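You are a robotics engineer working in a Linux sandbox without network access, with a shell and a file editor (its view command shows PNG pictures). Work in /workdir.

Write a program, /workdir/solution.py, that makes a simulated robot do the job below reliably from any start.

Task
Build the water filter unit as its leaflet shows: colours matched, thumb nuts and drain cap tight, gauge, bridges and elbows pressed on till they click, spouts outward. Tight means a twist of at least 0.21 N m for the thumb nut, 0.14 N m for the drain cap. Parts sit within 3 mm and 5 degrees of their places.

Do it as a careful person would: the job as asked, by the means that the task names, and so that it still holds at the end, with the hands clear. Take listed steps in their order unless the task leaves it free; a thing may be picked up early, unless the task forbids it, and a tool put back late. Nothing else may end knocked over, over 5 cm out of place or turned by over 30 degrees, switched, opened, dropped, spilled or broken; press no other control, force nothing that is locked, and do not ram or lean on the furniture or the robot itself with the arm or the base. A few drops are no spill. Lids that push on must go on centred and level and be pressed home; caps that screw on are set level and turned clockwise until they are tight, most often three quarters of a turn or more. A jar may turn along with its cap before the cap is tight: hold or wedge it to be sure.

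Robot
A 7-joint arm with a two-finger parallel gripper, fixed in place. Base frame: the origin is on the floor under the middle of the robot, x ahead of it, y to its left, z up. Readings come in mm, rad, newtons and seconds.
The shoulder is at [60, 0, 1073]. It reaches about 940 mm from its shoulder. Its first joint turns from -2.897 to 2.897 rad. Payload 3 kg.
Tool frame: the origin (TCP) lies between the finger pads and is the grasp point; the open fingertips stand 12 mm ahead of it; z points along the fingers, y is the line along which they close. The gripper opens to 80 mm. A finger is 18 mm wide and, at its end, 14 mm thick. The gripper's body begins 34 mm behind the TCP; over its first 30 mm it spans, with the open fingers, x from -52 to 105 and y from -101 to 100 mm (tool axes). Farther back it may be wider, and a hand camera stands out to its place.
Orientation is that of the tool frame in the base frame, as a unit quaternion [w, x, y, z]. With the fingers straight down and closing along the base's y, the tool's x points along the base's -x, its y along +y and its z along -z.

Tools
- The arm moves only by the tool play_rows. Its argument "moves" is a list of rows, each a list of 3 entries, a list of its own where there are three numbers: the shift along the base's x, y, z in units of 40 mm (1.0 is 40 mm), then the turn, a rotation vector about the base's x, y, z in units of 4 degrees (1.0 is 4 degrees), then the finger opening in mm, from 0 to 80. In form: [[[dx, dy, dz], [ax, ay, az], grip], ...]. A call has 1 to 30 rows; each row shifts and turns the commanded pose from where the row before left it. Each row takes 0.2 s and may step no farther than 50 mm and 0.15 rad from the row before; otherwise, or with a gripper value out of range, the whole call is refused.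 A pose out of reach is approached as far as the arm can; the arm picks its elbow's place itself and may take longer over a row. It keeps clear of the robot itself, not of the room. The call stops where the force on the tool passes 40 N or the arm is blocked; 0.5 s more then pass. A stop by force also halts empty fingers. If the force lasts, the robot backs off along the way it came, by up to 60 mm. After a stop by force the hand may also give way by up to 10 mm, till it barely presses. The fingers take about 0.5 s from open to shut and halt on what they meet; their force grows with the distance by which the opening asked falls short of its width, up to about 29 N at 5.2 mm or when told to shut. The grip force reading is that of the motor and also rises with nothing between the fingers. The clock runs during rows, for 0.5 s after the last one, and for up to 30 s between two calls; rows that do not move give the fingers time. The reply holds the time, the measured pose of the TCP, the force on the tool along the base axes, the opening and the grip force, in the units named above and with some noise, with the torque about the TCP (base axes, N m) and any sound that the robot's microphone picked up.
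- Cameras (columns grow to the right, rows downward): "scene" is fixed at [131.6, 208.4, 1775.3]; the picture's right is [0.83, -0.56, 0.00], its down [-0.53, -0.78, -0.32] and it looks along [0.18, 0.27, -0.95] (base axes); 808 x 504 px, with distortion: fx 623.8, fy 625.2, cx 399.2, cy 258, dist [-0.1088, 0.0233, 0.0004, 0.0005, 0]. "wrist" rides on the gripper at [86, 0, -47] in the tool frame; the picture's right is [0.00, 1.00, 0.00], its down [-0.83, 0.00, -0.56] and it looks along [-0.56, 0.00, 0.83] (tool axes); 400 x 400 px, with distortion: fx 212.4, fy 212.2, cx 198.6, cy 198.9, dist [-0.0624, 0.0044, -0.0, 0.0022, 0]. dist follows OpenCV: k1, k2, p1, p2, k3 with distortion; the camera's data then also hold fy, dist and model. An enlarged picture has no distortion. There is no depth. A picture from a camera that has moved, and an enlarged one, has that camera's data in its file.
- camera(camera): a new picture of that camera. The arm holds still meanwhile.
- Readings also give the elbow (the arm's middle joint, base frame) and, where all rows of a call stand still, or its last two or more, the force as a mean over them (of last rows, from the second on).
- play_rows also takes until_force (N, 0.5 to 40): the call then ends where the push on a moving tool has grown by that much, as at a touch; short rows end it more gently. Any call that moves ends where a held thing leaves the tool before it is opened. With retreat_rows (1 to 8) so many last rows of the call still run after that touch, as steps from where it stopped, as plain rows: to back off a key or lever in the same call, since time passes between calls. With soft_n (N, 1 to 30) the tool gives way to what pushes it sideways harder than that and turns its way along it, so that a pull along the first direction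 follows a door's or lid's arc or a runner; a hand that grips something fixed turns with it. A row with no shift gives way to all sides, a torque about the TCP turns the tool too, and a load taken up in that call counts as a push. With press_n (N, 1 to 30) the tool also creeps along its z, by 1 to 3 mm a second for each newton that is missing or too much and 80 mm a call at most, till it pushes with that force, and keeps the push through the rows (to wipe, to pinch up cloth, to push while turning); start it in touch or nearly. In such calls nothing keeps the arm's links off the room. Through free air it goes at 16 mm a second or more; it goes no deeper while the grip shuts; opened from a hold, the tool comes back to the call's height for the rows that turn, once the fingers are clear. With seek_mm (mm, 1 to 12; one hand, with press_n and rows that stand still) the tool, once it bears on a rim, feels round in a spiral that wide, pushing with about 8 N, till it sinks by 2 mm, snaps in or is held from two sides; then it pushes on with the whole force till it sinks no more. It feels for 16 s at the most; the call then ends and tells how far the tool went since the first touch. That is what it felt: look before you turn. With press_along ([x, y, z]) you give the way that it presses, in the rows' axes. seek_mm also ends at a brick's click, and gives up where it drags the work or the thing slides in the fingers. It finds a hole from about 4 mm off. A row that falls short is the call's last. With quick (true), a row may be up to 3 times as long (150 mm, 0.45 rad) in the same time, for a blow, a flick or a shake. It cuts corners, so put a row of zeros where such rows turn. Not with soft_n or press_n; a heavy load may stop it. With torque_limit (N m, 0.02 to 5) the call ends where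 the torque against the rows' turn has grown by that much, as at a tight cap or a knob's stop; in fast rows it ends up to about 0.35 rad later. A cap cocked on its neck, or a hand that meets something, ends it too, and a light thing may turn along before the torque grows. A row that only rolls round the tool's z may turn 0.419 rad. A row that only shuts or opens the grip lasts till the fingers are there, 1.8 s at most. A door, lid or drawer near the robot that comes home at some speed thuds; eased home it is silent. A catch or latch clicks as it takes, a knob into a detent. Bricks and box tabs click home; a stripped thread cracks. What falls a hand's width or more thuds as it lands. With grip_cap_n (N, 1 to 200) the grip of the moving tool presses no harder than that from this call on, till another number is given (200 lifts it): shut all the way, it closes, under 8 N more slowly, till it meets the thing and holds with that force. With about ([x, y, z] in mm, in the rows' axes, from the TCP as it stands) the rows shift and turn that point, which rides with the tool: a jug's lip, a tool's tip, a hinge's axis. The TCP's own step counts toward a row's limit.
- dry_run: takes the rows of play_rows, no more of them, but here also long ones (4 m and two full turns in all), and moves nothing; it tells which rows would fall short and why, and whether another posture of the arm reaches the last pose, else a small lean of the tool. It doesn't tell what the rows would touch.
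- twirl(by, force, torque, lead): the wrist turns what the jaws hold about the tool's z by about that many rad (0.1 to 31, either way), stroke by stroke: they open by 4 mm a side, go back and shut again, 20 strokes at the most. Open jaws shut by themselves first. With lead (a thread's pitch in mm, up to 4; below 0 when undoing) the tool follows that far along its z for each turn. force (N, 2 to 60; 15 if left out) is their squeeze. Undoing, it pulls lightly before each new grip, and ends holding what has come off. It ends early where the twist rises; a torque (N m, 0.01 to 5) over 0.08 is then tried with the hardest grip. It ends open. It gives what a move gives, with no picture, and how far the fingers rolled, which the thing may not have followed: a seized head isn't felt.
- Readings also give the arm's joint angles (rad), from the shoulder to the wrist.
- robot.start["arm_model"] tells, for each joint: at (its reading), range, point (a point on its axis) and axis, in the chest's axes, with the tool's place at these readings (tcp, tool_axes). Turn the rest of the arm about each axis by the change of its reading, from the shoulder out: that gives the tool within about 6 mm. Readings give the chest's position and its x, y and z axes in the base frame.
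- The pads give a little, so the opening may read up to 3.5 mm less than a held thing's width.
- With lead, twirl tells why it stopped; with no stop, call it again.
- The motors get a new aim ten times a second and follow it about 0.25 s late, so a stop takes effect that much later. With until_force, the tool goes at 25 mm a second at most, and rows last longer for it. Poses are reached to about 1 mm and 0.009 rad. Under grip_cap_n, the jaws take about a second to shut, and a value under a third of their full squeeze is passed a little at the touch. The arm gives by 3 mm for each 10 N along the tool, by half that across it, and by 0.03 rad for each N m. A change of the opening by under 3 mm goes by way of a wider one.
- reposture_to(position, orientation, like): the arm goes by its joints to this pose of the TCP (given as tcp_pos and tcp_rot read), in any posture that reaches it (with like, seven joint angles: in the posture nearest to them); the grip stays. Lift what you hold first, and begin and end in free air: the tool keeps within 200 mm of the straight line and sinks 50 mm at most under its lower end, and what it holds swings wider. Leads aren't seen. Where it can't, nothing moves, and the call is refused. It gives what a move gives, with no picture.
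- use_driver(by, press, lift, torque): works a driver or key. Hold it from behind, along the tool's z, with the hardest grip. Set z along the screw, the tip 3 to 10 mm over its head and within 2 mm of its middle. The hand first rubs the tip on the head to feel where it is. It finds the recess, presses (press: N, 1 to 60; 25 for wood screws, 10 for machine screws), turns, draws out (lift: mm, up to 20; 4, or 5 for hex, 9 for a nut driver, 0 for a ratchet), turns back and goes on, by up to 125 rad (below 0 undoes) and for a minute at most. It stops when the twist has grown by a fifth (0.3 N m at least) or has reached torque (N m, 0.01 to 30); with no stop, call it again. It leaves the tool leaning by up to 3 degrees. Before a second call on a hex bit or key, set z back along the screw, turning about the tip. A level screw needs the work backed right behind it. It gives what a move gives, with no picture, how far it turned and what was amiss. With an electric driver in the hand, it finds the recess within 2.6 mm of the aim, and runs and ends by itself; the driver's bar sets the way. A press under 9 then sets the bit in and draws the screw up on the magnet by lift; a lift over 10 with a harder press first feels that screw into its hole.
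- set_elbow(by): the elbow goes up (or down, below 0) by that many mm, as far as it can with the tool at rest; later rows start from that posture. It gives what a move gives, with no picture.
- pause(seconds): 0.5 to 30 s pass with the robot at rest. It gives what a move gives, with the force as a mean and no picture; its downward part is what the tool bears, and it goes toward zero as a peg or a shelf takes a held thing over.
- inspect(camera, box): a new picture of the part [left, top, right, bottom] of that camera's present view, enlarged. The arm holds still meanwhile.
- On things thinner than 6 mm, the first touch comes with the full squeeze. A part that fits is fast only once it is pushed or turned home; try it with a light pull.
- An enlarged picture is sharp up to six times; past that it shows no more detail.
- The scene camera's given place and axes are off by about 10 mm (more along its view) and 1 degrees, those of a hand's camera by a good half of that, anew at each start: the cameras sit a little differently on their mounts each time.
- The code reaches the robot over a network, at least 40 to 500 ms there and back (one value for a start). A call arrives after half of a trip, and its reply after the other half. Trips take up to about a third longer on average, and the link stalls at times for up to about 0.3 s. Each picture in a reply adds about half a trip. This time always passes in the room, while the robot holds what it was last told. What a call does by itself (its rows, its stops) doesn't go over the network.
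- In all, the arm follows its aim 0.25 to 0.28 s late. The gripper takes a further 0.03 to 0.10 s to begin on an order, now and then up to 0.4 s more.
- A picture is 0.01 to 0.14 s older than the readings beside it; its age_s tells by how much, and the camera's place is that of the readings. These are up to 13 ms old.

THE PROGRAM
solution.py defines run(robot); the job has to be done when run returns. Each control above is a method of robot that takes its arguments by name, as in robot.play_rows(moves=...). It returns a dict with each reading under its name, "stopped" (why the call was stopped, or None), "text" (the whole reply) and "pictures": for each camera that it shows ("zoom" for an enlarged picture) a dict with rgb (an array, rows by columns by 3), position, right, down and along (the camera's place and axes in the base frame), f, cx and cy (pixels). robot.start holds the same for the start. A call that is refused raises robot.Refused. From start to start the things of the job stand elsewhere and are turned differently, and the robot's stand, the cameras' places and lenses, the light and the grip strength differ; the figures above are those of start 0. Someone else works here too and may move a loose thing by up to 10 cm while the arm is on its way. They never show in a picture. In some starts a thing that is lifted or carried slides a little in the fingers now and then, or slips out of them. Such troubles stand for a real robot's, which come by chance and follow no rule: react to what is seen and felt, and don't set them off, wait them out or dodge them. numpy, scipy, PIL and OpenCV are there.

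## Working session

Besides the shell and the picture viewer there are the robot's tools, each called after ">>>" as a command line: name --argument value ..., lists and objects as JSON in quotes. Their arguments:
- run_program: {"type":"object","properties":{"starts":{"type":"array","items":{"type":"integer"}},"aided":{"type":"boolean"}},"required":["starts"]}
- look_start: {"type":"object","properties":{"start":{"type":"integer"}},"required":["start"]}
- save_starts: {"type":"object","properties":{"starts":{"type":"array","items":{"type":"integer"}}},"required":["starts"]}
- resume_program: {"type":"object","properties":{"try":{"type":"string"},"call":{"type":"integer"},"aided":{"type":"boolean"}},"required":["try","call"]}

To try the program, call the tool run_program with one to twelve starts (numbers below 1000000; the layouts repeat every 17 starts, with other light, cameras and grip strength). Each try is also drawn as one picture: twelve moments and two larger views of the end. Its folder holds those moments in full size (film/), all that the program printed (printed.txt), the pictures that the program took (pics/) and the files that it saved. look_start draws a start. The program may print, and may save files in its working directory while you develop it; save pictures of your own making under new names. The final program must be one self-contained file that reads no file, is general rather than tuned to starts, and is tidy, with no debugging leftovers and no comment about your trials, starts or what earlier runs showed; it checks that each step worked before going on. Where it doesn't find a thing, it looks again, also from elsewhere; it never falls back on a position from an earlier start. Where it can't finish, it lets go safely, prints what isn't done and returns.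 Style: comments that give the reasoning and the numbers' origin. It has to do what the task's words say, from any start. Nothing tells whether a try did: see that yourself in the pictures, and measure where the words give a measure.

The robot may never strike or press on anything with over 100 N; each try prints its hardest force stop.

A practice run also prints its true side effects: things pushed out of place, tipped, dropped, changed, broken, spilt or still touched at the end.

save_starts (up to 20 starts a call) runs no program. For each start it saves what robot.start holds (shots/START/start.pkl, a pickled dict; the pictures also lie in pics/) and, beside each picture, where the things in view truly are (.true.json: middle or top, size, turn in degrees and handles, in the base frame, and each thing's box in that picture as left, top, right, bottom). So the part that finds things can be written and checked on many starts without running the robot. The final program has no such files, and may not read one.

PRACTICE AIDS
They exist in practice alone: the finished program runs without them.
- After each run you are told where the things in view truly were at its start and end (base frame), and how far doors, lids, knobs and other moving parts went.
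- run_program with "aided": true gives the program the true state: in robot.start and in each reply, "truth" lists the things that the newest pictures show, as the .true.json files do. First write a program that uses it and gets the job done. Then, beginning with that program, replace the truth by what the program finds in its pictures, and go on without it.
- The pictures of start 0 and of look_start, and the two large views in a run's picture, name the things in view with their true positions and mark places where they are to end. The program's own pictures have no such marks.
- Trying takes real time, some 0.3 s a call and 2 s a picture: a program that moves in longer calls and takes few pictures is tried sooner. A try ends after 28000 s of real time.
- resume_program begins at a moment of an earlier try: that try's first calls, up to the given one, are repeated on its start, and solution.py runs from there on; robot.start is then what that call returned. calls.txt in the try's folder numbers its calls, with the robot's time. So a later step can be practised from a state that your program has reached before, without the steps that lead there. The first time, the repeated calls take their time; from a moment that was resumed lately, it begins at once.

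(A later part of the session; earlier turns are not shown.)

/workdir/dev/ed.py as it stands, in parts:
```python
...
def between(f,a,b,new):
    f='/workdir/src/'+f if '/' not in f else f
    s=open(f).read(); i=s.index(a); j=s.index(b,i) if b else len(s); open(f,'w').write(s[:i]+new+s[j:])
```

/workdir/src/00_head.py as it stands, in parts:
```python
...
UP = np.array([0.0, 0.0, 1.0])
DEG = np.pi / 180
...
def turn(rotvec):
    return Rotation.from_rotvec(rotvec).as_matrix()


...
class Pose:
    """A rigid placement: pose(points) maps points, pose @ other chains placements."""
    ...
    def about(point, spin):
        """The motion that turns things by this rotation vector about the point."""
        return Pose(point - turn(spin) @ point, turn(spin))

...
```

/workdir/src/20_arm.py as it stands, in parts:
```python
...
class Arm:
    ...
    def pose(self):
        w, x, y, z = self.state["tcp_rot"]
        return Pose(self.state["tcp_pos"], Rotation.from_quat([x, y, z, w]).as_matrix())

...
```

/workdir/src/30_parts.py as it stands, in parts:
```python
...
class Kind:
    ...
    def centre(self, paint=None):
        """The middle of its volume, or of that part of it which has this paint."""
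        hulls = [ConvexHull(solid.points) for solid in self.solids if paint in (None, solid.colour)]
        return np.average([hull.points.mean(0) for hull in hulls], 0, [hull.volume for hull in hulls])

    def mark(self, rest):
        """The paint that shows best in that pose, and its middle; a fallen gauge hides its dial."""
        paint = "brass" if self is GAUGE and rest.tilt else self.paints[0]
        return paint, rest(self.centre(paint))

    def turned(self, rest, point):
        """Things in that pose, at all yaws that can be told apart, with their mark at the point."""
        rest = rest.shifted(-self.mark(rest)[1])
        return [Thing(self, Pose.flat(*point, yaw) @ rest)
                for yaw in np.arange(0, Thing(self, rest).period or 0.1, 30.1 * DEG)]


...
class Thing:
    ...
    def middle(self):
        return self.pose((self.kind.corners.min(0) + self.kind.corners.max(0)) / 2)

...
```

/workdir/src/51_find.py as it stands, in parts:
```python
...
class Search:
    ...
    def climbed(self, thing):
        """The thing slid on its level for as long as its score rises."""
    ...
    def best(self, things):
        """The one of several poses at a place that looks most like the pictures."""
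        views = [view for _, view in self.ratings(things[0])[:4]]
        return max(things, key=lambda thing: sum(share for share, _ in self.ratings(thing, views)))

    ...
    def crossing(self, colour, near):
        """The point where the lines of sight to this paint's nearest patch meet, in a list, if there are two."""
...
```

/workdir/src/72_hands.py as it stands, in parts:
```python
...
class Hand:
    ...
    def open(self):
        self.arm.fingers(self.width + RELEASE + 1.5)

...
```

```bash
cd /workdir && for f in dev/ex0.py dev/ex1.py dev/rt.py dev/lib.py dev/ts.py dev/pd.py dev/pl.py dev/ed.py dev/ev.sh dev/build.sh dev/fd.py; do echo "#### $f"; cat $f; done; ls runs
```

```text
#### dev/ex0.py
# collects the examined() cases of the aided runs: views, known things, truth
exec(open('/workdir/dev/lib.py').read())
import os
cases=[]
for run in sorted(os.listdir('/workdir/runs')):
    f=f'/workdir/runs/{run}/dev.txt'
    if run<'027' or not os.path.exists(f) or not os.path.exists(f'/workdir/runs/{run}/log.pkl'): continue
    ex=re.findall(r'#(\d+) exam ([a-z ]+)\(([-\d,]+)\) t(\d+) ->(.*)',open(f).read())
    if not ex: continue
    L=getlog(run); B=Pose(*L['survey']['base']); cal=L['survey']; seen=set()
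    for n,name,mid,t,rest in ex:
        n=int(n); mid=B(np.array(mid.split(','),float)); pics=[]; st=None
        i=n
        while i>0 and 'examined' in ' '.join(L['calls'][i][3]) and len(pics)<3 or (i==n) or (len(pics)<3 and 'look_down_on' in ' '.join(L['calls'][i][3]) and i>n-14):
            c=L['calls'][i]
            if c[2].get('pictures') and 'examined' in ' '.join(c[3]):
                st=next(L['calls'][j][2] for j in range(i,0,-1) if 'tcp_pos' in L['calls'][j][2])
                pics.append((list(c[2]['pictures'].values())[0],{k:st[k] for k in('tcp_pos','tcp_rot','width')},c[2].get('truth')))
            i-=1
        key=(name,tuple((mid/25).round()))
        m=re.search(r'TRUE\(([-\d.,]+)\)',rest); real=bool(m) and np.linalg.norm(np.array(m[1].split(','),float)[:2])<25
        if key in seen and not real: continue
        seen.add(key)
        mark=[m for m in L['marks'] if m['call']<=n]
        cases.append(dict(run=run,n=n,name=name,mid=mid,t=int(t),pics=pics[::-1],cal=cal,mark=mark[-1] if mark else None,real=real,old=rest))
pickle.dump(cases,open('/workdir/dev/cases.pkl','wb'))
for c in cases:
    if c['real']: print(c['run'],c['n'],c['name'],len(c['pics']),c['old'])
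print(len(cases))
print(cases[0]['pics'][0][2][:2])
#### dev/ex1.py
# offline test of Search.posed on the collected cases
exec(open('/workdir/dev/lib.py').read())
import time
C=pickle.load(open(sys.argv[1],'rb')); ims=[]
for c in C:
    tag='%s %d %s'%(c['run'][4:],c['n'],c['name'])
    if len(sys.argv)>2 and not re.search(sys.argv[2],tag+' real'*int(c['real'])): continue
    cal=c['cal']; views=[]; kind=KN[c['name']]; B=Pose(*cal['base']); Bi=B.inv()
    for p,st,T in c['pics']:
        p=unpack(p); p['position']=p['position']-cal['offset']; v=View(p,cal['fix']); v.tool=tp(st); v.hiders=placed(finger_solids(st['width']),v.tool,hide=True); v.balance(cal['gain']); views.append(v)
    if not views or not c['mark']: continue
    m=c['mark']; known=[Thing(KN[t[0]],Pose(t[1],t[2])) for t in [m['base']]+m['loose']+m['fitted']]
    known=[t for t in known if not(t.kind is kind and np.linalg.norm((t.middle-c['mid'])[:2])<60 and c['real'])]
    rest=min(kind.rests,key=lambda r:abs(r.tilt/DEG-c['t'])); R=Thing(kind,rest)
    S=Search(views,known,c["mid"][2]-R.middle[2],kind.paints)
    rough=S.best([Thing(kind,t.pose.shifted(c['mid']-t.middle)) for t in kind.turned(rest,c['mid'])])
    if kind is HEAD: rough,_=S.refined(rough,(20,10))
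    cols=np.vstack([columns_of(t.kind,t.pose) for t in known])
    t0=time.time(); levels=np.append(B.p[2],[col[6] for col in cols if gaps(np.array([[[*rough.middle[:2],0,0]]]),col[None])<15])
    thing,merit=S.posed(rough,levels)
    T=c['pics'][-1][2]; t=min(T,key=lambda t:np.linalg.norm(t['centre']-thing.middle)+99*(c['name'].split()[-1] not in t['name']))
    print(tag,'REAL' if c['real'] else '    ',Bi(thing.middle).round(),'t%.0f'%(thing.pose.tilt/DEG),'m%.2f'%merit,'sc%.2f'%(S.score(thing) or 0),*([(t['centre']-thing.middle).round(1),'t',t['tilt']] if c['real'] else []),'%.0fs'%(time.time()-t0),flush=True)
    ims+=[draw(v,thing.solids,kind.paints,1,tag+' %.2f'%merit) for v in views]
if len(ims)<40: tile(ims,6,size=250)
#### dev/rt.py
exec(open('/workdir/dev/lib.py').read())
class R:
    def __init__(s,st): s.start=st
def restore(run,k=-1):
    D=pickle.load(open(f'/workdir/runs/{run}/marks.pkl','rb'))[k]
    L=getlog(run); st={}
    for c in L['calls'][:D['call']+1]:
        if 'tcp_pos' in c[2]: st=c[2]
    arm=Arm(R({**D['start'],**st})); b=Bench(arm.chain.shoulder)
    T=lambda t: Thing(KN[t[0]],Pose(t[1],t[2]))
    b.base,b.loose,b.fitted,b.area=T(D['base']),[T(t) for t in D['loose']],[T(t) for t in D['fitted']],D['area']
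    b.furniture=Relief(Pose(*D['furniture'][:2]),D['furniture'][2])
    steps=[[Step(KN[k],Pose(p,R_),m,KN[h]) for k,p,R_,m,h in g] for g in D['steps']]
    P=Planner(Pilot(arm,b))
    return D,b,P,steps
if __name__=='__main__':
    D,b,P,steps=restore('019_start3'); print(D['call'])
    m=P.next_move(steps); pi=P.pilot
    print(m.thing.kind.name,m.pick.tool.p,m.pick.q,pi.arm.pose.p,pi.arm.q)
    start=pi.arm.pose; goal=m.pick.tool; columns=b.columns()
    for h in np.arange(160,520,20):
        tops=[Pose((*p.p[:2],b.level+h),p.R) for p in (start,goal)]
        ends,reached=pi.chain.solve(*stacked(tops),[pi.arm.q,m.pick.q])
        path=np.linspace(*ends,40); balls=pi.balls(path,48)
        print(h,reached,pi.room(balls,columns,40).min(),pi.room(balls,columns,40)[[0,-1]],(balls[...,2]-balls[...,3]).min()-b.level,ends[1])
#### dev/lib.py
import glob, pickle, re, json, sys
from scipy.ndimage import gaussian_filter1d
for f in sorted(glob.glob('/workdir/src/*.py')): exec(compile(open(f).read(),f,'exec'))
np.set_printoptions(precision=2,suppress=True,linewidth=170)
def draw(view,solids,paints=None,k=1,tag=''):
    im=cv2.resize(view.rgb[...,::-1],None,fx=k,fy=k,interpolation=cv2.INTER_CUBIC)
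    paints=paints or list({s.colour for s in solids if s.colour})
    try:
        P,N,C=outline(view,solids,paints)
        for u in view.project(P): cv2.circle(im,tuple(int(round(((a+.5)*k-.5)*16)) for a in u),14,(255,0,255),-1,cv2.LINE_AA,4)
    except ValueError: pass
    cv2.putText(im,tag,(3,12),0,.45,(0,255,255),1)
    return im
def tile(ims,cols,out='/workdir/dev/t.png',size=None):
    if size: ims=[cv2.resize(i,None,fx=size/max(i.shape[:2]),fy=size/max(i.shape[:2]),interpolation=cv2.INTER_AREA) for i in ims]
    h=max(i.shape[0] for i in ims); w=max(i.shape[1] for i in ims)
    rows=-(-len(ims)//cols); W=np.zeros((rows*h,cols*w,3),np.uint8)
    for i,im in enumerate(ims): W[i//cols*h:i//cols*h+im.shape[0],i%cols*w:i%cols*w+im.shape[1]]=im
    cv2.imwrite(out,W)
def load(run,pat,fix=None):
    out=[]
    for e in pickle.load(open(glob.glob(f'/workdir/runs/{run}*/log.pkl')[0],'rb')):
        if re.search(pat,e['tag']):
            v=View(e['pic'],fix); v.tag=e['tag']; v.state=e.get('state'); out.append(v)
    return out
def shape_fit(views,make,x0,reaches=(2,1.2,.8,.5),paints=None,prior=3.0,label=''):
    """make(x)->placed solids; gradient edges where the paint isn't a known one."""
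    x0=np.array(x0,float); x=x0.copy()
    for reach in reaches:
        S=make(x); M=[]
        for v in views:
            try: P,N,C=outline(v,S,paints or list({s.colour for s in S if s.colour}))
            except ValueError: continue
            if len(P)<5: continue
            uv=v.project(P); sc=v.px_per_mm(P.mean(0)); R=int(max(2,reach*sc))
            own=np.argmin([np.abs((P@s.faces[:,:3].T+s.faces[:,3]).max(1))+np.array([abs(cv2.pointPolygonTest(h,tuple(map(float,u)),True)) for u in uv]) for s in S for h in [cv2.convexHull(v.project(s.points).astype(np.float32))]],axis=0)
            st=np.arange(-R-3,R+4); rgb=v.sample(uv[:,None]+N[:,None]*st[:,None])
            g=np.linalg.norm(gaussian_filter1d(rgb,.8,axis=1,order=1),axis=2)
            k=np.argmax(g[:,3:-3]*(1-.4*abs(st[3:-3])/R),1)+3; r=np.arange(len(k))
            a,b,c=g[r,k-1],g[r,k],g[r,k+1]; o=st[k]+np.clip(.5*(c-a)/np.maximum(2*b-a-c,1e-6),-.7,.7); f=b>2.5
            kn=np.isin(C,list(HUES))
            if kn.any(): o[kn],f[kn]=find_edges(v,uv[kn],N[kn],C[kn],R)
            M.append((v,own[f],(uv+N*o[:,None])[f],sc))
        def res(x):
            S=make(x); out=[]
            for v,own,E,sc in M:
                H=[cv2.convexHull(v.project(s.points).astype(np.float32)) for s in S]
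                out+=[cv2.pointPolygonTest(H[i],(float(e[0]),float(e[1])),True)/sc for i,e in zip(own,E)]
            return np.array(out)
        for it in range(3):
            r=res(x); J=np.column_stack([(res(x+d)-r)/.05 for d in np.eye(len(x))*.05])
            w=1/(1+(r/(reach*.4))**2)**2/.15**2*.2
            H=J.T*w@J+np.eye(len(x))/prior**2
            x=x-np.linalg.solve(H,J.T@(w*r)+(x-x0)/prior**2)
    print(label,x,'\n     sd',np.sqrt(np.diag(np.linalg.inv(H))),'med',np.median(abs(r)).round(3),len(r))
    return x
def start(s):
    d=pickle.load(open(f'/workdir/shots/{s}/start.pkl','rb'))
    T=json.load(open(f'/workdir/shots/{s}/pics/000_scene.true.json'))['things']
    b=[t for t in T if t['name']=='filter base'][0]
    return d,T,Pose.flat(b['centre'][0],b['centre'][1],740,b['yaw']*DEG)
def scene_fix(v,T):
    P=np.array([t['centre'] for t in T if t['size'][2]<31 and 'box' in t]); U=np.array([[(t['box'][0]+t['box'][2])/2-.5,(t['box'][1]+t['box'][3])/2-.5] for t in T if t['size'][2]<31 and 'box' in t])
    r=least_squares(lambda x:np.append((v.project(P,v.given.nudged(x))-U).ravel(),x/[10,10,15,.02,.02,.02]*.5),np.zeros(6),loss='soft_l1')
    return r.x
def tp(st):
    w,x,y,z=st['tcp_rot']; return Pose(st['tcp_pos'],Rotation.from_quat([x,y,z,w]).as_matrix())
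def getlog(run):
    return pickle.load(open(sorted(glob.glob(f'/workdir/runs/{run}/log.pkl'))[-1],'rb'))
def unpack(p): return {**p,'rgb':cv2.imdecode(p['rgb'],1)}
def shots(L,pat='.',cal=None):
    """Views of the calls whose stack matches pat; cal = dict(fix, offset, gain)."""
    out=[]; st=None
    for i,(name,kw,r,where) in enumerate(L['calls']):
        if 'tcp_pos' in r: st=r
        if r.get('pictures') and re.search(pat,' '.join(where)):
            for cam,p in r['pictures'].items():
                p=unpack(p); hand=kw.get('camera',cam)=='wrist'
                if cal and hand: p['position']=p['position']-cal['offset']
                v=View(p,cal['fix'] if cal and hand else None); v.tool=tp(st); v.state=st; v.i=i; v.tag='%d %s'%(i,' '.join(where[1:3])); v.age=p.get('age_s'); v.truth=r.get('truth')
                if hand: v.hiders=placed(finger_solids(st['width']),v.tool,hide=True)
                v.balance(cal['gain'] if cal and hand else None); out.append(v)
    return out
KN={k.name:k for k in KINDS+[BASE]}
def runof(s): return '01%d_start%d'%(7 if s<6 else 8,s)
def things_of(run,L=None):
    import os
    f=f'/workdir/runs/{run}/known.pkl'
    return [Thing(KN[n],Pose(p,R)) for n,p,R in (pickle.load(open(f,'rb')) if os.path.exists(f) else (L or getlog(run))['things'])]
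#### dev/ts.py
# offline: replays the wide views of each take_stock of a run and lists the candidates against the truth. ts.py run...
exec(open('/workdir/dev/lib.py').read())
import time
NAME={'orange':'sediment','black':'carbon','teal':'membrane','green':'mineral'}
for run in sys.argv[1:]:
    L=getlog(run); cal=L['survey']; ALL=shots(L,'wide',cal); B=Pose(*cal['base']); Bi=B.inv()
    T=lambda t:Thing(KN[t[0]],Pose(t[1],t[2])); m0=L['marks'][0]
    before=Search([v for v in ALL if 'survey' in ' '.join(L['calls'][v.i][3]) and v.i<m0['call']][:24:3],[T(t) for t in [m0['base']]+m0['loose']],B.p[2])
    seen=set()
    for n,k,names in re.findall(r"#(\d+) survey (\d+) \[(.*?)\]",open(f'/workdir/runs/{run}/dev.txt').read()):
      for name in re.findall("'(.*?)'",names):
        n=int(n); kind=KN[name]; t0=time.time(); m=[m for m in L['marks'] if m['call']<n][-1]
        if (name,m['call'],k) in seen: continue
        seen.add((name,m['call'],k))
        V=[v for v in ALL if v.i<=n and re.search('tour|three|listcomp',' '.join(L['calls'][v.i][3][:4])) and 'look_again' in L['calls'][v.i][3]][-int(k):]
        known=[T(t) for t in [m['base']]+m['loose']+m['fitted'] if t[0]!=name]; R=Relief(Pose(*m['furniture'][:2]),m['furniture'][2]); F=[]
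        for h in (0,PLATE_TOP,SHOULDER,HEAD_TOP):
            F+=Search(V,known,B.p[2]+h,kind.paints,before).find(kind,kind.rests,(lambda p:np.all(np.abs(Bi(p)[:2])<[170,70])) if h>PLATE_TOP else lambda p:np.linalg.norm(p-B.p)<560 and R.gaps(np.array([[[*p+40*UP,0]]]))[0]>0)
        TT=[t for v in V for t in v.truth or [] if NAME.get(name.split()[0] if 'cart' in name else '',name.split()[-1]) in t['name']]
        print(run,n,k,name,'%.0fs'%(time.time()-t0),*['%.2f%s t%.0f%s'%(s,tuple(int(a) for a in Bi(t.middle)),t.pose.tilt/DEG,'*'*any(np.linalg.norm((x['centre']-t.middle)[:2])<25 for x in TT)) for s,t in sorted(F,key=lambda p:-p[0])[:kind.count+4] if s>.25],flush=True)
#### dev/pd.py
# offline planner with random drops
exec(open('/workdir/dev/pl.py').read().split("if __name__")[0])
seed=int(sys.argv[1])
for s in map(int,sys.argv[2:]):
    b,P=world(s); out=[]; t=time.time(); steps=leaflet(list(CARTRIDGES)); Bi=b.base.pose.inv(); rng=np.random.default_rng(s+100*seed); drops=0
    for n in range(70):
        if not steps: break
        m=P.next_move(steps)
        if not m:
            out.append('**STUCK '+str([(t.kind.name,Bi(t.middle).round(),round(t.pose.tilt/DEG),round(P.taking(t).cost,1)) for t in b.loose if t.kind in [x.kind for x in steps[0]]]))
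            pickle.dump(([(t.kind.name,t.pose.p,t.pose.R) for t in b.loose],[(t.kind.name,t.pose.p,t.pose.R) for t in b.fitted],[[x.kind.name for x in g] for g in steps]),open(f'/workdir/dev/stuck{s}_{seed}.pkl','wb')); break
        th=m.thing; at='%s(%d,%d)'%(th.kind.name.split()[-1][:4],*Bi(th.middle)[:2])
        if m.stroke: m.stroke.thing.pose=m.stroke.moved
        b.loose.remove(th)
        if th.stands and th.kind.falls and rng.random()<.2 and drops<3:
            rest=th.kind.rests[1+(rng.random()<.25)*(len(th.kind.rests)-2)]
            for _ in range(500):
                new=Thing(th.kind,Pose.flat(0,0,0,rng.uniform(0,6.28))@rest); new.pose=new.pose.shifted(th.pose.p+[*rng.normal(0,30,2),0]-new.middle*[1,1,0])
                if P.pilot.room(np.insert(np.vstack([new.corners,new.middle]),3,0,1)[None],b.columns(),9)[0]>1 and b.inset(new.middle)>-15: break
            else: new=th
            b.loose.append(new); drops+=1; P.checked.clear(); out.append('DROP %s(%d,%d)t%.0f'%(at[:4],*Bi(new.middle)[:2],new.pose.tilt/DEG)); continue
        if m.step:
            steps[0].remove(m.step); b.fitted.append(Thing(th.kind,b.base.pose@m.step.seat)); steps=[g for g in steps if g]; out.append('.')
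        else:
            new=Thing(th.kind,m.goal)
            if not th.stands:
                new=new.settled(np.array([b.level])) if new.pose.tilt>60*DEG else Thing(th.kind,Pose.flat(*new.middle[:2],b.level,new.pose.yaw))
                out.append('%s c%.1f t%.0f'%(at,m.cost,new.pose.tilt/DEG))
            else: out.append('a')
            b.loose.append(new)
    print(s,'%.0fs'%(time.time()-t),*out,flush=True)
#### dev/pl.py
exec(open('/workdir/dev/lib.py').read())
import time
class R: 
    def __init__(s,st): s.start=st
def world(s):
    D=pickle.load(open(f'/workdir/dev/lay{s}.pkl','rb'))
    arm=Arm(R(D['start'])); b=Bench(arm.chain.shoulder); K=[Thing(KN[n],Pose(p,Rm)) for n,p,Rm in D['things']]
    b.base=K[0]; b.loose=K[1:]; b.furniture=furniture_relief(np.load(f'/workdir/dev/pts{s}.npy'),K[0].pose,b.columns())
    b.area=cv2.convexHull(np.float32([t.pose.p for t in K]+list(K[0].pose(grid([-160,160],200,0))))[:,:2].copy())
    return b,Planner(Pilot(arm,b))
if __name__=='__main__':
  for s in map(int,sys.argv[1:]):
    b,P=world(s); out=[]; t=time.time(); steps=leaflet(list(CARTRIDGES)); Bi=b.base.pose.inv()
    for n in range(45):
        if not steps: break
        m=P.next_move(steps)
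        if not m:
            m.step=steps[0][0]; m.thing=next(t for t in b.loose if t.kind is m.step.kind)
        th=m.thing; at='%s(%d,%d)'%(th.kind.name.split()[-1][:4],*Bi(th.pose.p)[:2])
        if not m: out.append('**STUCK '+at)
        elif m.cost>1.1 or not m.step: out.append(at+('' if m.step else '>(%d,%d)'%tuple(Bi(m.goal.p)[:2]))+' %.1f+%.1f'%(m.pick.cost,m.place.cost)+(' L%d'%(180-m.pick.tool.tilt/DEG+.5) if m.pick.tool.tilt<3.1 else '')+(' s%.1f'%m.pick.q[2] if m.pick.q[2] else '')+(' SW' if m.pick.sweep else ''))
        if m.stroke:
            k=m.stroke; out.append('RAKE %s(%d,%d)>(%d,%d) c%.1f L%d slant%d'%(k.thing.kind.name,*Bi(k.thing.pose.p)[:2],*Bi(k.moved.p)[:2],k.cost,180.5-k.start.tool.tilt/DEG,.5+(k.start.tool@k.grip.pose.inv()).tilt/DEG)); k.thing.pose=k.moved
        b.loose.remove(th)
        if m.step:
            steps[0].remove(m.step); b.fitted.append(Thing(th.kind,b.base.pose@m.step.seat)); steps=[g for g in steps if g]
        else: b.loose.append(Thing(th.kind,m.goal))
    print(s,'%.0fs'%(time.time()-t),*out,sep='; ',flush=True)
#### dev/ed.py
def sub(f,a,b,n=1):
    f='/workdir/src/'+f if '/' not in f else f
    s=open(f).read(); assert a in s,(f,a); open(f,'w').write(s.replace(a,b,n))
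def between(f,a,b,new):
    f='/workdir/src/'+f if '/' not in f else f
    s=open(f).read(); i=s.index(a); j=s.index(b,i) if b else len(s); open(f,'w').write(s[:i]+new+s[j:])
#### dev/ev.sh
#!/bin/bash
# shows only the notable lines of a run's dev.txt
grep -E '\*\*|!!|exam|survey|RAKE|FALLEN|TRUE|APPLIED|SEEK' runs/$1/dev.txt | grep -vE '^\*\*\[[0-9]+\] *$' | cut -c1-${2:-300}
#### dev/build.sh
#!/bin/bash
# build.sh [dev files...]: concatenates src/*.py (and the given dev files) into solution.py
cd /workdir; python3 - "$@" <<'PY'
import glob,sys
open('solution.py','w').write('\n\n\n'.join(open(f).read().strip('\n') for f in sorted(glob.glob('src/*.py'))+sys.argv[1:])+'\n')
PY
python3 -m py_compile solution.py && wc -l solution.py
#### dev/fd.py
exec(open('/workdir/dev/lib.py').read())
import time
for s in map(int,sys.argv[1:]):
    run=runof(s); L=getlog(run); cal=L['survey']; B=Pose(*cal['base'])
    V=shots(L,'survey',cal); t=time.time()
    T={}
    for c in L['calls']:
        for x in c[2].get('truth') or []: T[(x['name'],tuple(np.round(np.array(x['centre'])/5)))]=x
    T=list(T.values())
    known=[Thing(BASE,B)]; out=[]
    for kind in KINDS:
        F=Search(V,known,B.p[2]).find(kind,kind.rests[:1],lambda p:np.linalg.norm(p-B.p)<560)
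        o=[]
        for n,(sc,th) in enumerate(F[:kind.count+1]):
            c=th.middle
            x=min(T,key=lambda x:np.linalg.norm(np.array(x['centre'][:2])-c[:2])); e=np.linalg.norm(np.array(x['centre'][:2])-c[:2])
            ok=e<9 and x['name'].split()[-1] in (kind.name.split()[-1],'pipe')
            dy=wrap(th.pose.yaw-x['yaw']*DEG-np.pi*(kind.name=='red elbow'),kind.period)/DEG if kind.period else 0
            if n<kind.count and (not ok or sc<.68 or e>3.5 or abs(dy)>5) or n==kind.count and sc>.55:
                o.append(('|' if n==kind.count else '')+'%.2f'%sc+('(%.1f,%d°)'%(e,dy) if ok else '[%d,%d]'%tuple(B.inv()(th.pose.p)[:2])))
        if o or len(F)<kind.count: out.append(kind.name+' '+' '.join(o)+' FEW'*(len(F)<kind.count))
        known+=[th for sc,th in F[:kind.count] if sc>SURE]
    print(s,'%.0fs'%(time.time()-t),*out,sep='; ',flush=True)
002_start0
003_start0
004_start0
005_start0
006_start0
007_start0
008_start0
009_start0
010_start0
011_start0
012_start0
013_start0
014_start0
015_start0
016_start2
016_start8
017_start0
017_start1
017_start2
017_start3
017_start4
017_start5
018_start10
018_start11
018_start12
018_start13
018_start14
018_start15
018_start16
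018_start6
018_start7
018_start8
018_start9
019_start3
020_start3
021_start3
022_start3
023_start1
023_start13
023_start14
023_start3
024_start0
024_start2
024_start4
024_start5
024_start6
024_start7
024_start8
024_start9
025_start9
026_start2
026_start6
026_start7
026_start8
027_start8
028_start5
028_start8
029_start10
029_start11
029_start12
029_start16
029_start19
029_start22
029_start24
029_start26
029_start6
030_start1
030_start11
030_start13
030_start14
030_start3
030_start6
```

```bash
cd /workdir && export OMP_NUM_THREADS=1 && sed -i "s/'examined' in/'examine' in/g; s/if run<'027'/if run<'030'/" dev/ex0.py && cp dev/cases.pkl dev/cases29.pkl && python3 dev/ex0.py 2>&1 | cut -c1-170 | head -60; mv dev/cases.pkl dev/cases30.pkl
```

```text
030_start1 150 orange cartridge 3  (60,120,22) t90 m1.03 sc0.87 old0.00 YES TRUE(-4.2,0.8,0.0) t90
030_start1 294 bridge 3  (-354,-234,9) t90 m1.30 sc0.95 old0.00 YES TRUE(0.1,0.1,-0.4) t90
030_start1 304 bridge 3  (-275,-165,15) t0 m1.27 sc0.93 old0.00 YES TRUE(-0.2,0.0,0.1) t0
030_start1 314 seal ring 3  (-474,-251,5) t0 m1.30 sc1.00 old0.00 YES TRUE(0.3,0.6,-0.7) t0
030_start1 352 orange cartridge 3  (-153,-172,22) t90 m1.08 sc0.85 old0.00 YES TRUE(3.1,-3.3,0.0) t90
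030_start1 400 bridge 3  (171,164,15) t0 m1.35 sc0.95 old0.00 YES TRUE(0.1,0.1,0.1) t0
030_start11 151 orange cartridge 3  (75,147,22) t90 m1.03 sc0.76 old0.00 YES TRUE(-4.6,1.0,0.3) t90
030_start11 161 bridge 3  (20,162,15) t0 m1.28 sc0.92 old0.00 YES TRUE(0.6,-0.4,0.5) t0
030_start11 356 orange cartridge 3  (204,-118,22) t90 m1.05 sc0.83 old0.00 YES TRUE(-4.4,-2.1,0.3) t90
030_start11 392 orange cartridge 3  (204,-118,22) t90 m1.06 sc0.83 old0.00 YES TRUE(-4.3,-2.1,0.3) t90
030_start11 442 orange cartridge 3  (281,-47,22) t90 m0.98 sc0.78 old0.00 YES TRUE(-3.9,-0.3,0.3) t90
030_start11 487 orange cartridge 3  (210,-116,22) t90 m1.28 sc0.82 old0.00 YES TRUE(0.3,-0.6,0.3) t90
030_start13 155 orange cartridge 3  (167,121,22) t90 m1.27 sc0.77 old0.00 YES TRUE(-0.2,-0.3,-0.2) t90
030_start14 162 black cartridge 3  (-63,175,74) t0 m0.31 sc0.23 old0.07 no TRUE(7.2,-20.3,-51.6) t90
030_start14 182 drain cap 3  (10,103,9) t0 m1.12 sc0.91 old0.00 YES TRUE(-0.2,-0.2,0.8) t0
030_start14 216 black cartridge 3  (-167,137,99) t0 m0.26 sc0.00 old0.00 no TRUE(-10.6,9.6,-24.0) t0
030_start14 293 black cartridge 3  (-57,167,74) t0 m0.30 sc0.06 old0.08 no TRUE(8.8,-10.6,-51.6) t90
030_start3 151 black cartridge 3  (-308,-194,22) t90 m0.70 sc0.38 old0.00 no TRUE(-4.2,-1.6,0.0) t90
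030_start3 160 black cartridge 3  (-308,-194,22) t90 m0.72 sc0.32 old0.00 no TRUE(-3.9,-1.9,0.0) t90
030_start3 207 black cartridge 3  (-308,-194,22) t90 m0.72 sc0.42 old0.00 YES TRUE(-4.2,-1.8,0.0) t90
030_start3 282 black cartridge 3  (-285,-120,78) t0 m0.93 sc0.87 old0.00 YES TRUE(-0.0,0.1,-4.2) t180
030_start3 293 gauge 3  (212,126,14) t0 m1.10 sc0.82 old0.00 YES TRUE(-0.9,0.6,-0.0) t0
030_start3 343 seal ring 3  (-164,-95,4) t0 m1.43 sc0.99 old0.02 YES TRUE(-0.7,0.4,0.2) t0
030_start3 862 black cartridge 3  (-284,-121,78) t0 m0.94 sc0.88 old0.00 YES TRUE(-0.1,-0.1,-4.3) t180
030_start6 150 orange cartridge 3  (112,106,22) t90 m0.55 sc0.61 old0.00 no TRUE(8.6,1.5,0.7) t90
030_start6 159 orange cartridge 3  (114,111,22) t90 m1.05 sc0.92 old0.00 YES TRUE(4.0,-0.7,0.7) t90
47
[{'name': 'filter base', 'centre': [487.0, 340.0, 841.0], 'size': [320.0, 120.0, 203.0], 'yaw': -46.0, 'tilt': 0, 'foot_top_z': [740.0, 943.0]}, {'name': 'sediment cartri
```

```bash
cd /workdir && export OMP_NUM_THREADS=1 && time python3 dev/ex1.py dev/cases30.pkl 'cartridge real' 2>&1 | cut -c1-170
```

```text
start1 150 orange cartridge REAL [ 56. 117.  22.] t90 m1.22 sc0.87 [0.1 0.2 0. ] t 90 2s
start1 352 orange cartridge REAL [-149. -172.   22.] t90 m1.31 sc0.84 [0.4 0.1 0. ] t 90 3s
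start11 151 orange cartridge REAL [ 71. 146.  22.] t90 m1.21 sc0.76 [-0.5 -0.2  0.3] t 90 3s
start11 356 orange cartridge REAL [ 202. -122.   22.] t90 m1.31 sc0.83 [-0.2 -0.6  0.3] t 90 3s
start11 392 orange cartridge REAL [ 202. -121.   22.] t90 m1.30 sc0.83 [-0.2 -0.6  0.3] t 90 3s
start11 442 orange cartridge REAL [278. -50.  22.] t90 m1.22 sc0.77 [ 0.4 -0.2  0.3] t 90 2s
start11 487 orange cartridge REAL [ 210. -116.   22.] t90 m1.27 sc0.81 [ 0.3 -0.6  0.3] t 90 3s
start13 155 orange cartridge REAL [167. 123.  22.] t90 m1.27 sc0.77 [-0.2 -0.3 -0.2] t 90 3s
start14 162 black cartridge REAL [-62. 174.  74.] t0 m0.38 sc0.31 [  6.5 -18.5 -51.6] t 90 3s
start14 216 black cartridge REAL [-136.  166.   74.] t0 m0.30 sc0.12 [-53.2  11.8   0.4] t 0 2s
start14 293 black cartridge REAL [-58. 174.  74.] t0 m0.45 sc0.38 [  3.9 -15.7 -51.6] t 90 3s
start3 151 black cartridge REAL [-308. -199.   22.] t90 m0.90 sc0.33 [-0.5  0.4  0. ] t 90 3s
start3 160 black cartridge REAL [-308. -199.   22.] t90 m0.96 sc0.40 [-0.2  0.3  0. ] t 90 3s
start3 207 black cartridge REAL [-308. -199.   22.] t90 m0.95 sc0.40 [-0.5  0.4  0. ] t 90 3s
start3 282 black cartridge REAL [-285. -120.   78.] t0 m0.96 sc0.89 [ 0.1  0.1 -4.1] t 180 4s
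start3 862 black cartridge REAL [-284. -121.   78.] t0 m0.94 sc0.88 [-0.1 -0.1 -4.3] t 180 2s
start6 150 orange cartridge REAL [100. 105.  22.] t90 m0.74 sc0.76 [18.  -5.   0.7] t 90 3s
start6 159 orange cartridge REAL [117. 113.  22.] t90 m1.29 sc0.93 [-0.2  0.6  0.7] t 90 3s
real	0m55.674s
user	0m53.012s
sys	0m0.442s
```

```bash
cd /workdir && export OMP_NUM_THREADS=1 && python3 dev/ex1.py dev/cases30.pkl 'start14 (162|293)|start6 150|start3 151' 2>&1 | cut -c1-170
```

```text
start14 162 black cartridge REAL [-62. 174.  74.] t0 m0.38 sc0.31 [  6.5 -18.5 -51.6] t 90 3s
start14 293 black cartridge REAL [-58. 174.  74.] t0 m0.45 sc0.38 [  3.9 -15.7 -51.6] t 90 3s
start3 151 black cartridge REAL [-308. -199.   22.] t90 m0.90 sc0.33 [-0.5  0.4  0. ] t 90 3s
start6 150 orange cartridge REAL [100. 105.  22.] t90 m0.74 sc0.76 [18.  -5.   0.7] t 90 3s
```

View /workdir/dev/t.png

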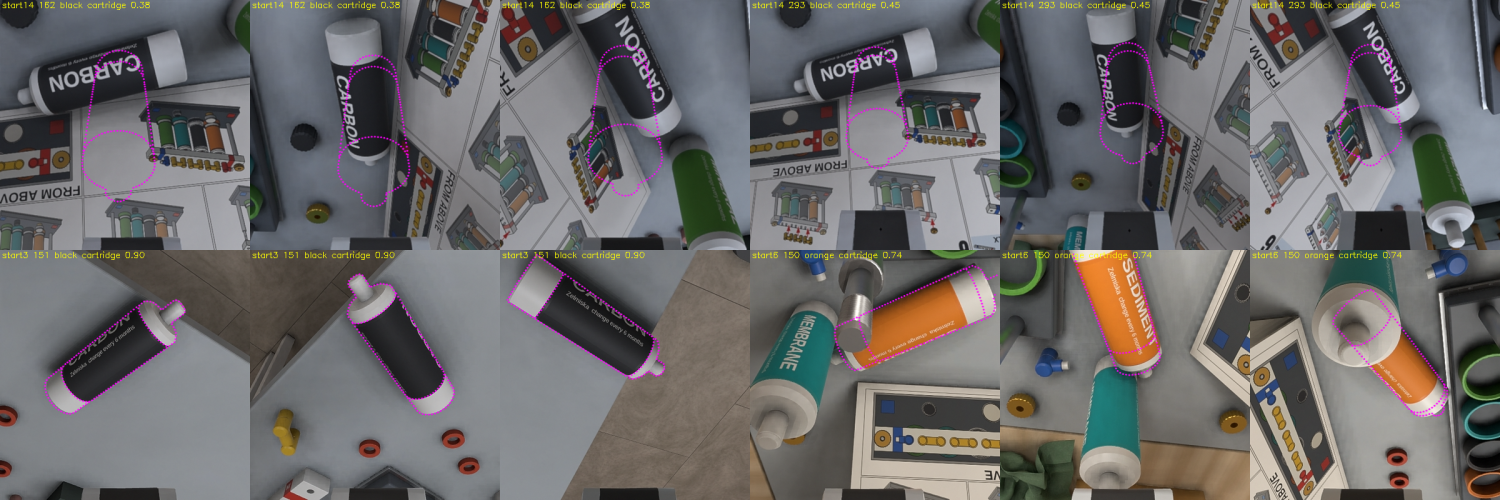

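```bash
cd /workdir && export OMP_NUM_THREADS=1 && (python3 dev/ex1.py dev/cases29.pkl 'real' > dev/a.txt 2>&1; ) ; cp -r src old/src_v6; cat > dev/e8.py <<'E'
exec(open('/workdir/dev/ed.py').read())
between('51_find.py','''        kind, starts, options = rough.kind, [rough], []''','''        for start in starts:
            free, _''','''        kind, starts, options = rough.kind, [rough], []
        for rest in kind.rests:
            point = np.append(rough.middle[:2], levels[0] + kind.mark(rest)[1][2])
            starts.append(self.climbed(self.best(kind.turned(rest, point))))
        for tilt in np.arange(0, max(kind.falls, default=-1) + 1, 45) * DEG:
            rolls = np.arange(0, kind.period * (0 < tilt < 3) or 0.1, 45.1 * DEG)
            rests = [Pose(R=turn([tilt, 0, 0]) @ turn(roll * UP)) for roll in rolls]
            starts += [self.best([thing for rest in rests for thing in kind.turned(rest, point)])
                       for point in self.crossing(kind.mark(rests[0])[0], rough.middle)]
        # The paint of a round thing looks the same end for end; only the outline tells.
        starts += [Thing(kind, Pose.about(start.pose(kind.centre(kind.paints[0])), np.pi * UP) @ start.pose)
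                   for start in starts if start.period and not kind.period]
''')
E
python3 dev/e8.py; (python3 dev/ex1.py dev/cases29.pkl 'real' > dev/b.txt 2>&1 &  python3 dev/ex1.py dev/cases30.pkl '.' 2>&1 | cut -c1-170; wait); diff <(sed 's/ [0-9]*s$//' dev/a.txt) <(sed 's/ [0-9]*s$//' dev/b.txt) | cut -c1-150; wc -l dev/a.txt
```

```text
start1 150 orange cartridge REAL [ 56. 117.  22.] t90 m1.22 sc0.87 [0.1 0.2 0. ] t 90 4s
start1 256 orange cartridge      [372. 114.  22.] t90 m0.17 sc0.23 3s
start1 265 orange cartridge      [372. 142.  22.] t90 m0.31 sc0.42 3s
start1 281 orange cartridge      [158. -34. 100.] t0 m0.18 sc0.00 3s
start1 294 bridge REAL [-354. -233.    9.] t90 m1.30 sc0.95 [ 0.1  0.1 -0.4] t 90 6s
start1 304 bridge REAL [-275. -165.   15.] t0 m1.27 sc0.93 [-0.2  0.   0.1] t 0 6s
start1 314 seal ring REAL [-474. -251.    5.] t0 m1.30 sc1.00 [ 0.3  0.6 -0.7] t 0 3s
start1 352 orange cartridge REAL [-149. -172.   22.] t90 m1.31 sc0.84 [0.4 0.1 0. ] t 90 5s
start1 400 bridge REAL [171. 164.  15.] t0 m1.35 sc0.95 [0.1 0.1 0.1] t 0 6s
start11 151 orange cartridge REAL [ 71. 146.  22.] t90 m1.21 sc0.76 [-0.5 -0.2  0.3] t 90 5s
start11 161 bridge REAL [ 20. 162.  15.] t0 m1.28 sc0.92 [ 0.6 -0.4  0.5] t 0 6s
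start11 299 orange cartridge      [434. 112.  74.] t0 m0.17 sc0.18 3s
start11 308 orange cartridge      [492.  57.  74.] t0 m0.05 sc-0.00 3s
start11 318 orange cartridge      [469.  98.  22.] t90 m0.28 sc0.36 5s
start11 356 orange cartridge REAL [ 202. -122.   22.] t90 m1.31 sc0.83 [-0.2 -0.6  0.3] t 90 6s
start11 392 orange cartridge REAL [ 202. -121.   22.] t90 m1.30 sc0.83 [-0.2 -0.6  0.3] t 90 5s
start11 442 orange cartridge REAL [278. -50.  22.] t90 m1.23 sc0.77 [ 0.4 -0.2  0.3] t 90 5s
start11 487 orange cartridge REAL [ 210. -116.   22.] t90 m1.27 sc0.81 [ 0.3 -0.6  0.3] t 90 6s
start13 155 orange cartridge REAL [167. 123.  22.] t90 m1.27 sc0.77 [-0.2 -0.3 -0.2] t 90 6s
start14 153 black cartridge      [-346.  479.   22.] t90 m0.54 sc0.53 1s
start14 162 black cartridge REAL [-44. 165.  22.] t90 m1.14 sc0.49 [0.2 0.5 0.7] t 90 5s
start14 171 black cartridge      [120. 220.  22.] t90 m0.46 sc0.48 5s
start14 182 drain cap REAL [ 10. 103.   9.] t0 m1.14 sc0.91 [-0.2 -0.2  0.8] t 0 5s
start14 216 black cartridge REAL [-136.  166.   74.] t0 m0.30 sc0.12 [-53.2  11.8   0.4] t 0 4s
start14 226 black cartridge      [-311. -332.   74.] t0 m0.05 sc0.00 2s
start14 236 black cartridge      [-57. 174.  74.] t0 m0.47 sc0.48 4s
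start14 272 black cartridge      [-175. -335.   74.] t0 m0.19 sc0.01 2s
start14 283 black cartridge      [-142. -534.   74.] t0 m0.50 sc0.00 3s
start14 293 black cartridge REAL [-43. 166.  22.] t90 m1.17 sc0.54 [-0.   0.3  0.7] t 90 5s
start3 151 black cartridge REAL [-308. -199.   22.] t90 m0.90 sc0.33 [-0.5  0.4  0. ] t 90 5s
start3 160 black cartridge REAL [-308. -199.   22.] t90 m0.96 sc0.40 [-0.2  0.3  0. ] t 90 5s
start3 197 black cartridge      [ -52. -441.   74.] t0 m0.15 sc0.11 4s
start3 207 black cartridge REAL [-308. -199.   22.] t90 m0.95 sc0.40 [-0.5  0.4  0. ] t 90 5s
start3 282 black cartridge REAL [-285. -120.   78.] t0 m0.96 sc0.89 [ 0.1  0.1 -4.1] t 180 5s
start3 293 gauge REAL [212. 128.  14.] t0 m1.10 sc0.82 [-0.9  0.6 -0. ] t 0 4s
start3 343 seal ring REAL [-163.  -95.    4.] t0 m1.43 sc0.99 [-0.7  0.4  0.2] t 0 3s
start3 391 bridge      [  58. -192.   15.] t0 m0.11 sc0.00 1s
start3 401 red elbow      [ -15. -200.    7.] t90 m1.35 sc0.99 7s
start3 461 bridge      [357. -88.  10.] t33 m0.20 sc0.40 5s
start3 538 bridge      [420.  99.  15.] t180 m0.30 sc0.35 5s
start3 550 red elbow      [ 189. -167.   14.] t146 m0.44 sc0.00 3s
start3 586 bridge      [516. 113.  15.] t0 m0.50 sc0.00 0s
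start3 591 bridge      [444. 102.  15.] t0 m0.30 sc0.28 1s
start3 654 red elbow      [  31. -216.   15.] t0 m0.18 sc0.00 3s
start3 862 black cartridge REAL [-284. -121.   78.] t0 m0.94 sc0.88 [-0.1 -0.1 -4.3] t 180 6s
start6 150 orange cartridge REAL [117. 113.  22.] t90 m1.33 sc0.91 [0.1 1.  0.7] t 90 4s
start6 159 orange cartridge REAL [117. 113.  22.] t90 m1.29 sc0.93 [-0.2  0.6  0.7] t 90 5s
38c38
< start22 1450 drain cap REAL [-50. -32.  37.] t121 m0.50 sc0.00 [-7.5 -1.7  3.2] t 0
---
> start22 1450 drain cap REAL [-55. -30.  14.] t90 m0.55 sc0.00 [-2.1 -2.7 26.2] t 0
53 dev/a.txt
```

```bash
cd /workdir && dev/build.sh dev/wrap.py
```

```text
2698 solution.py
```

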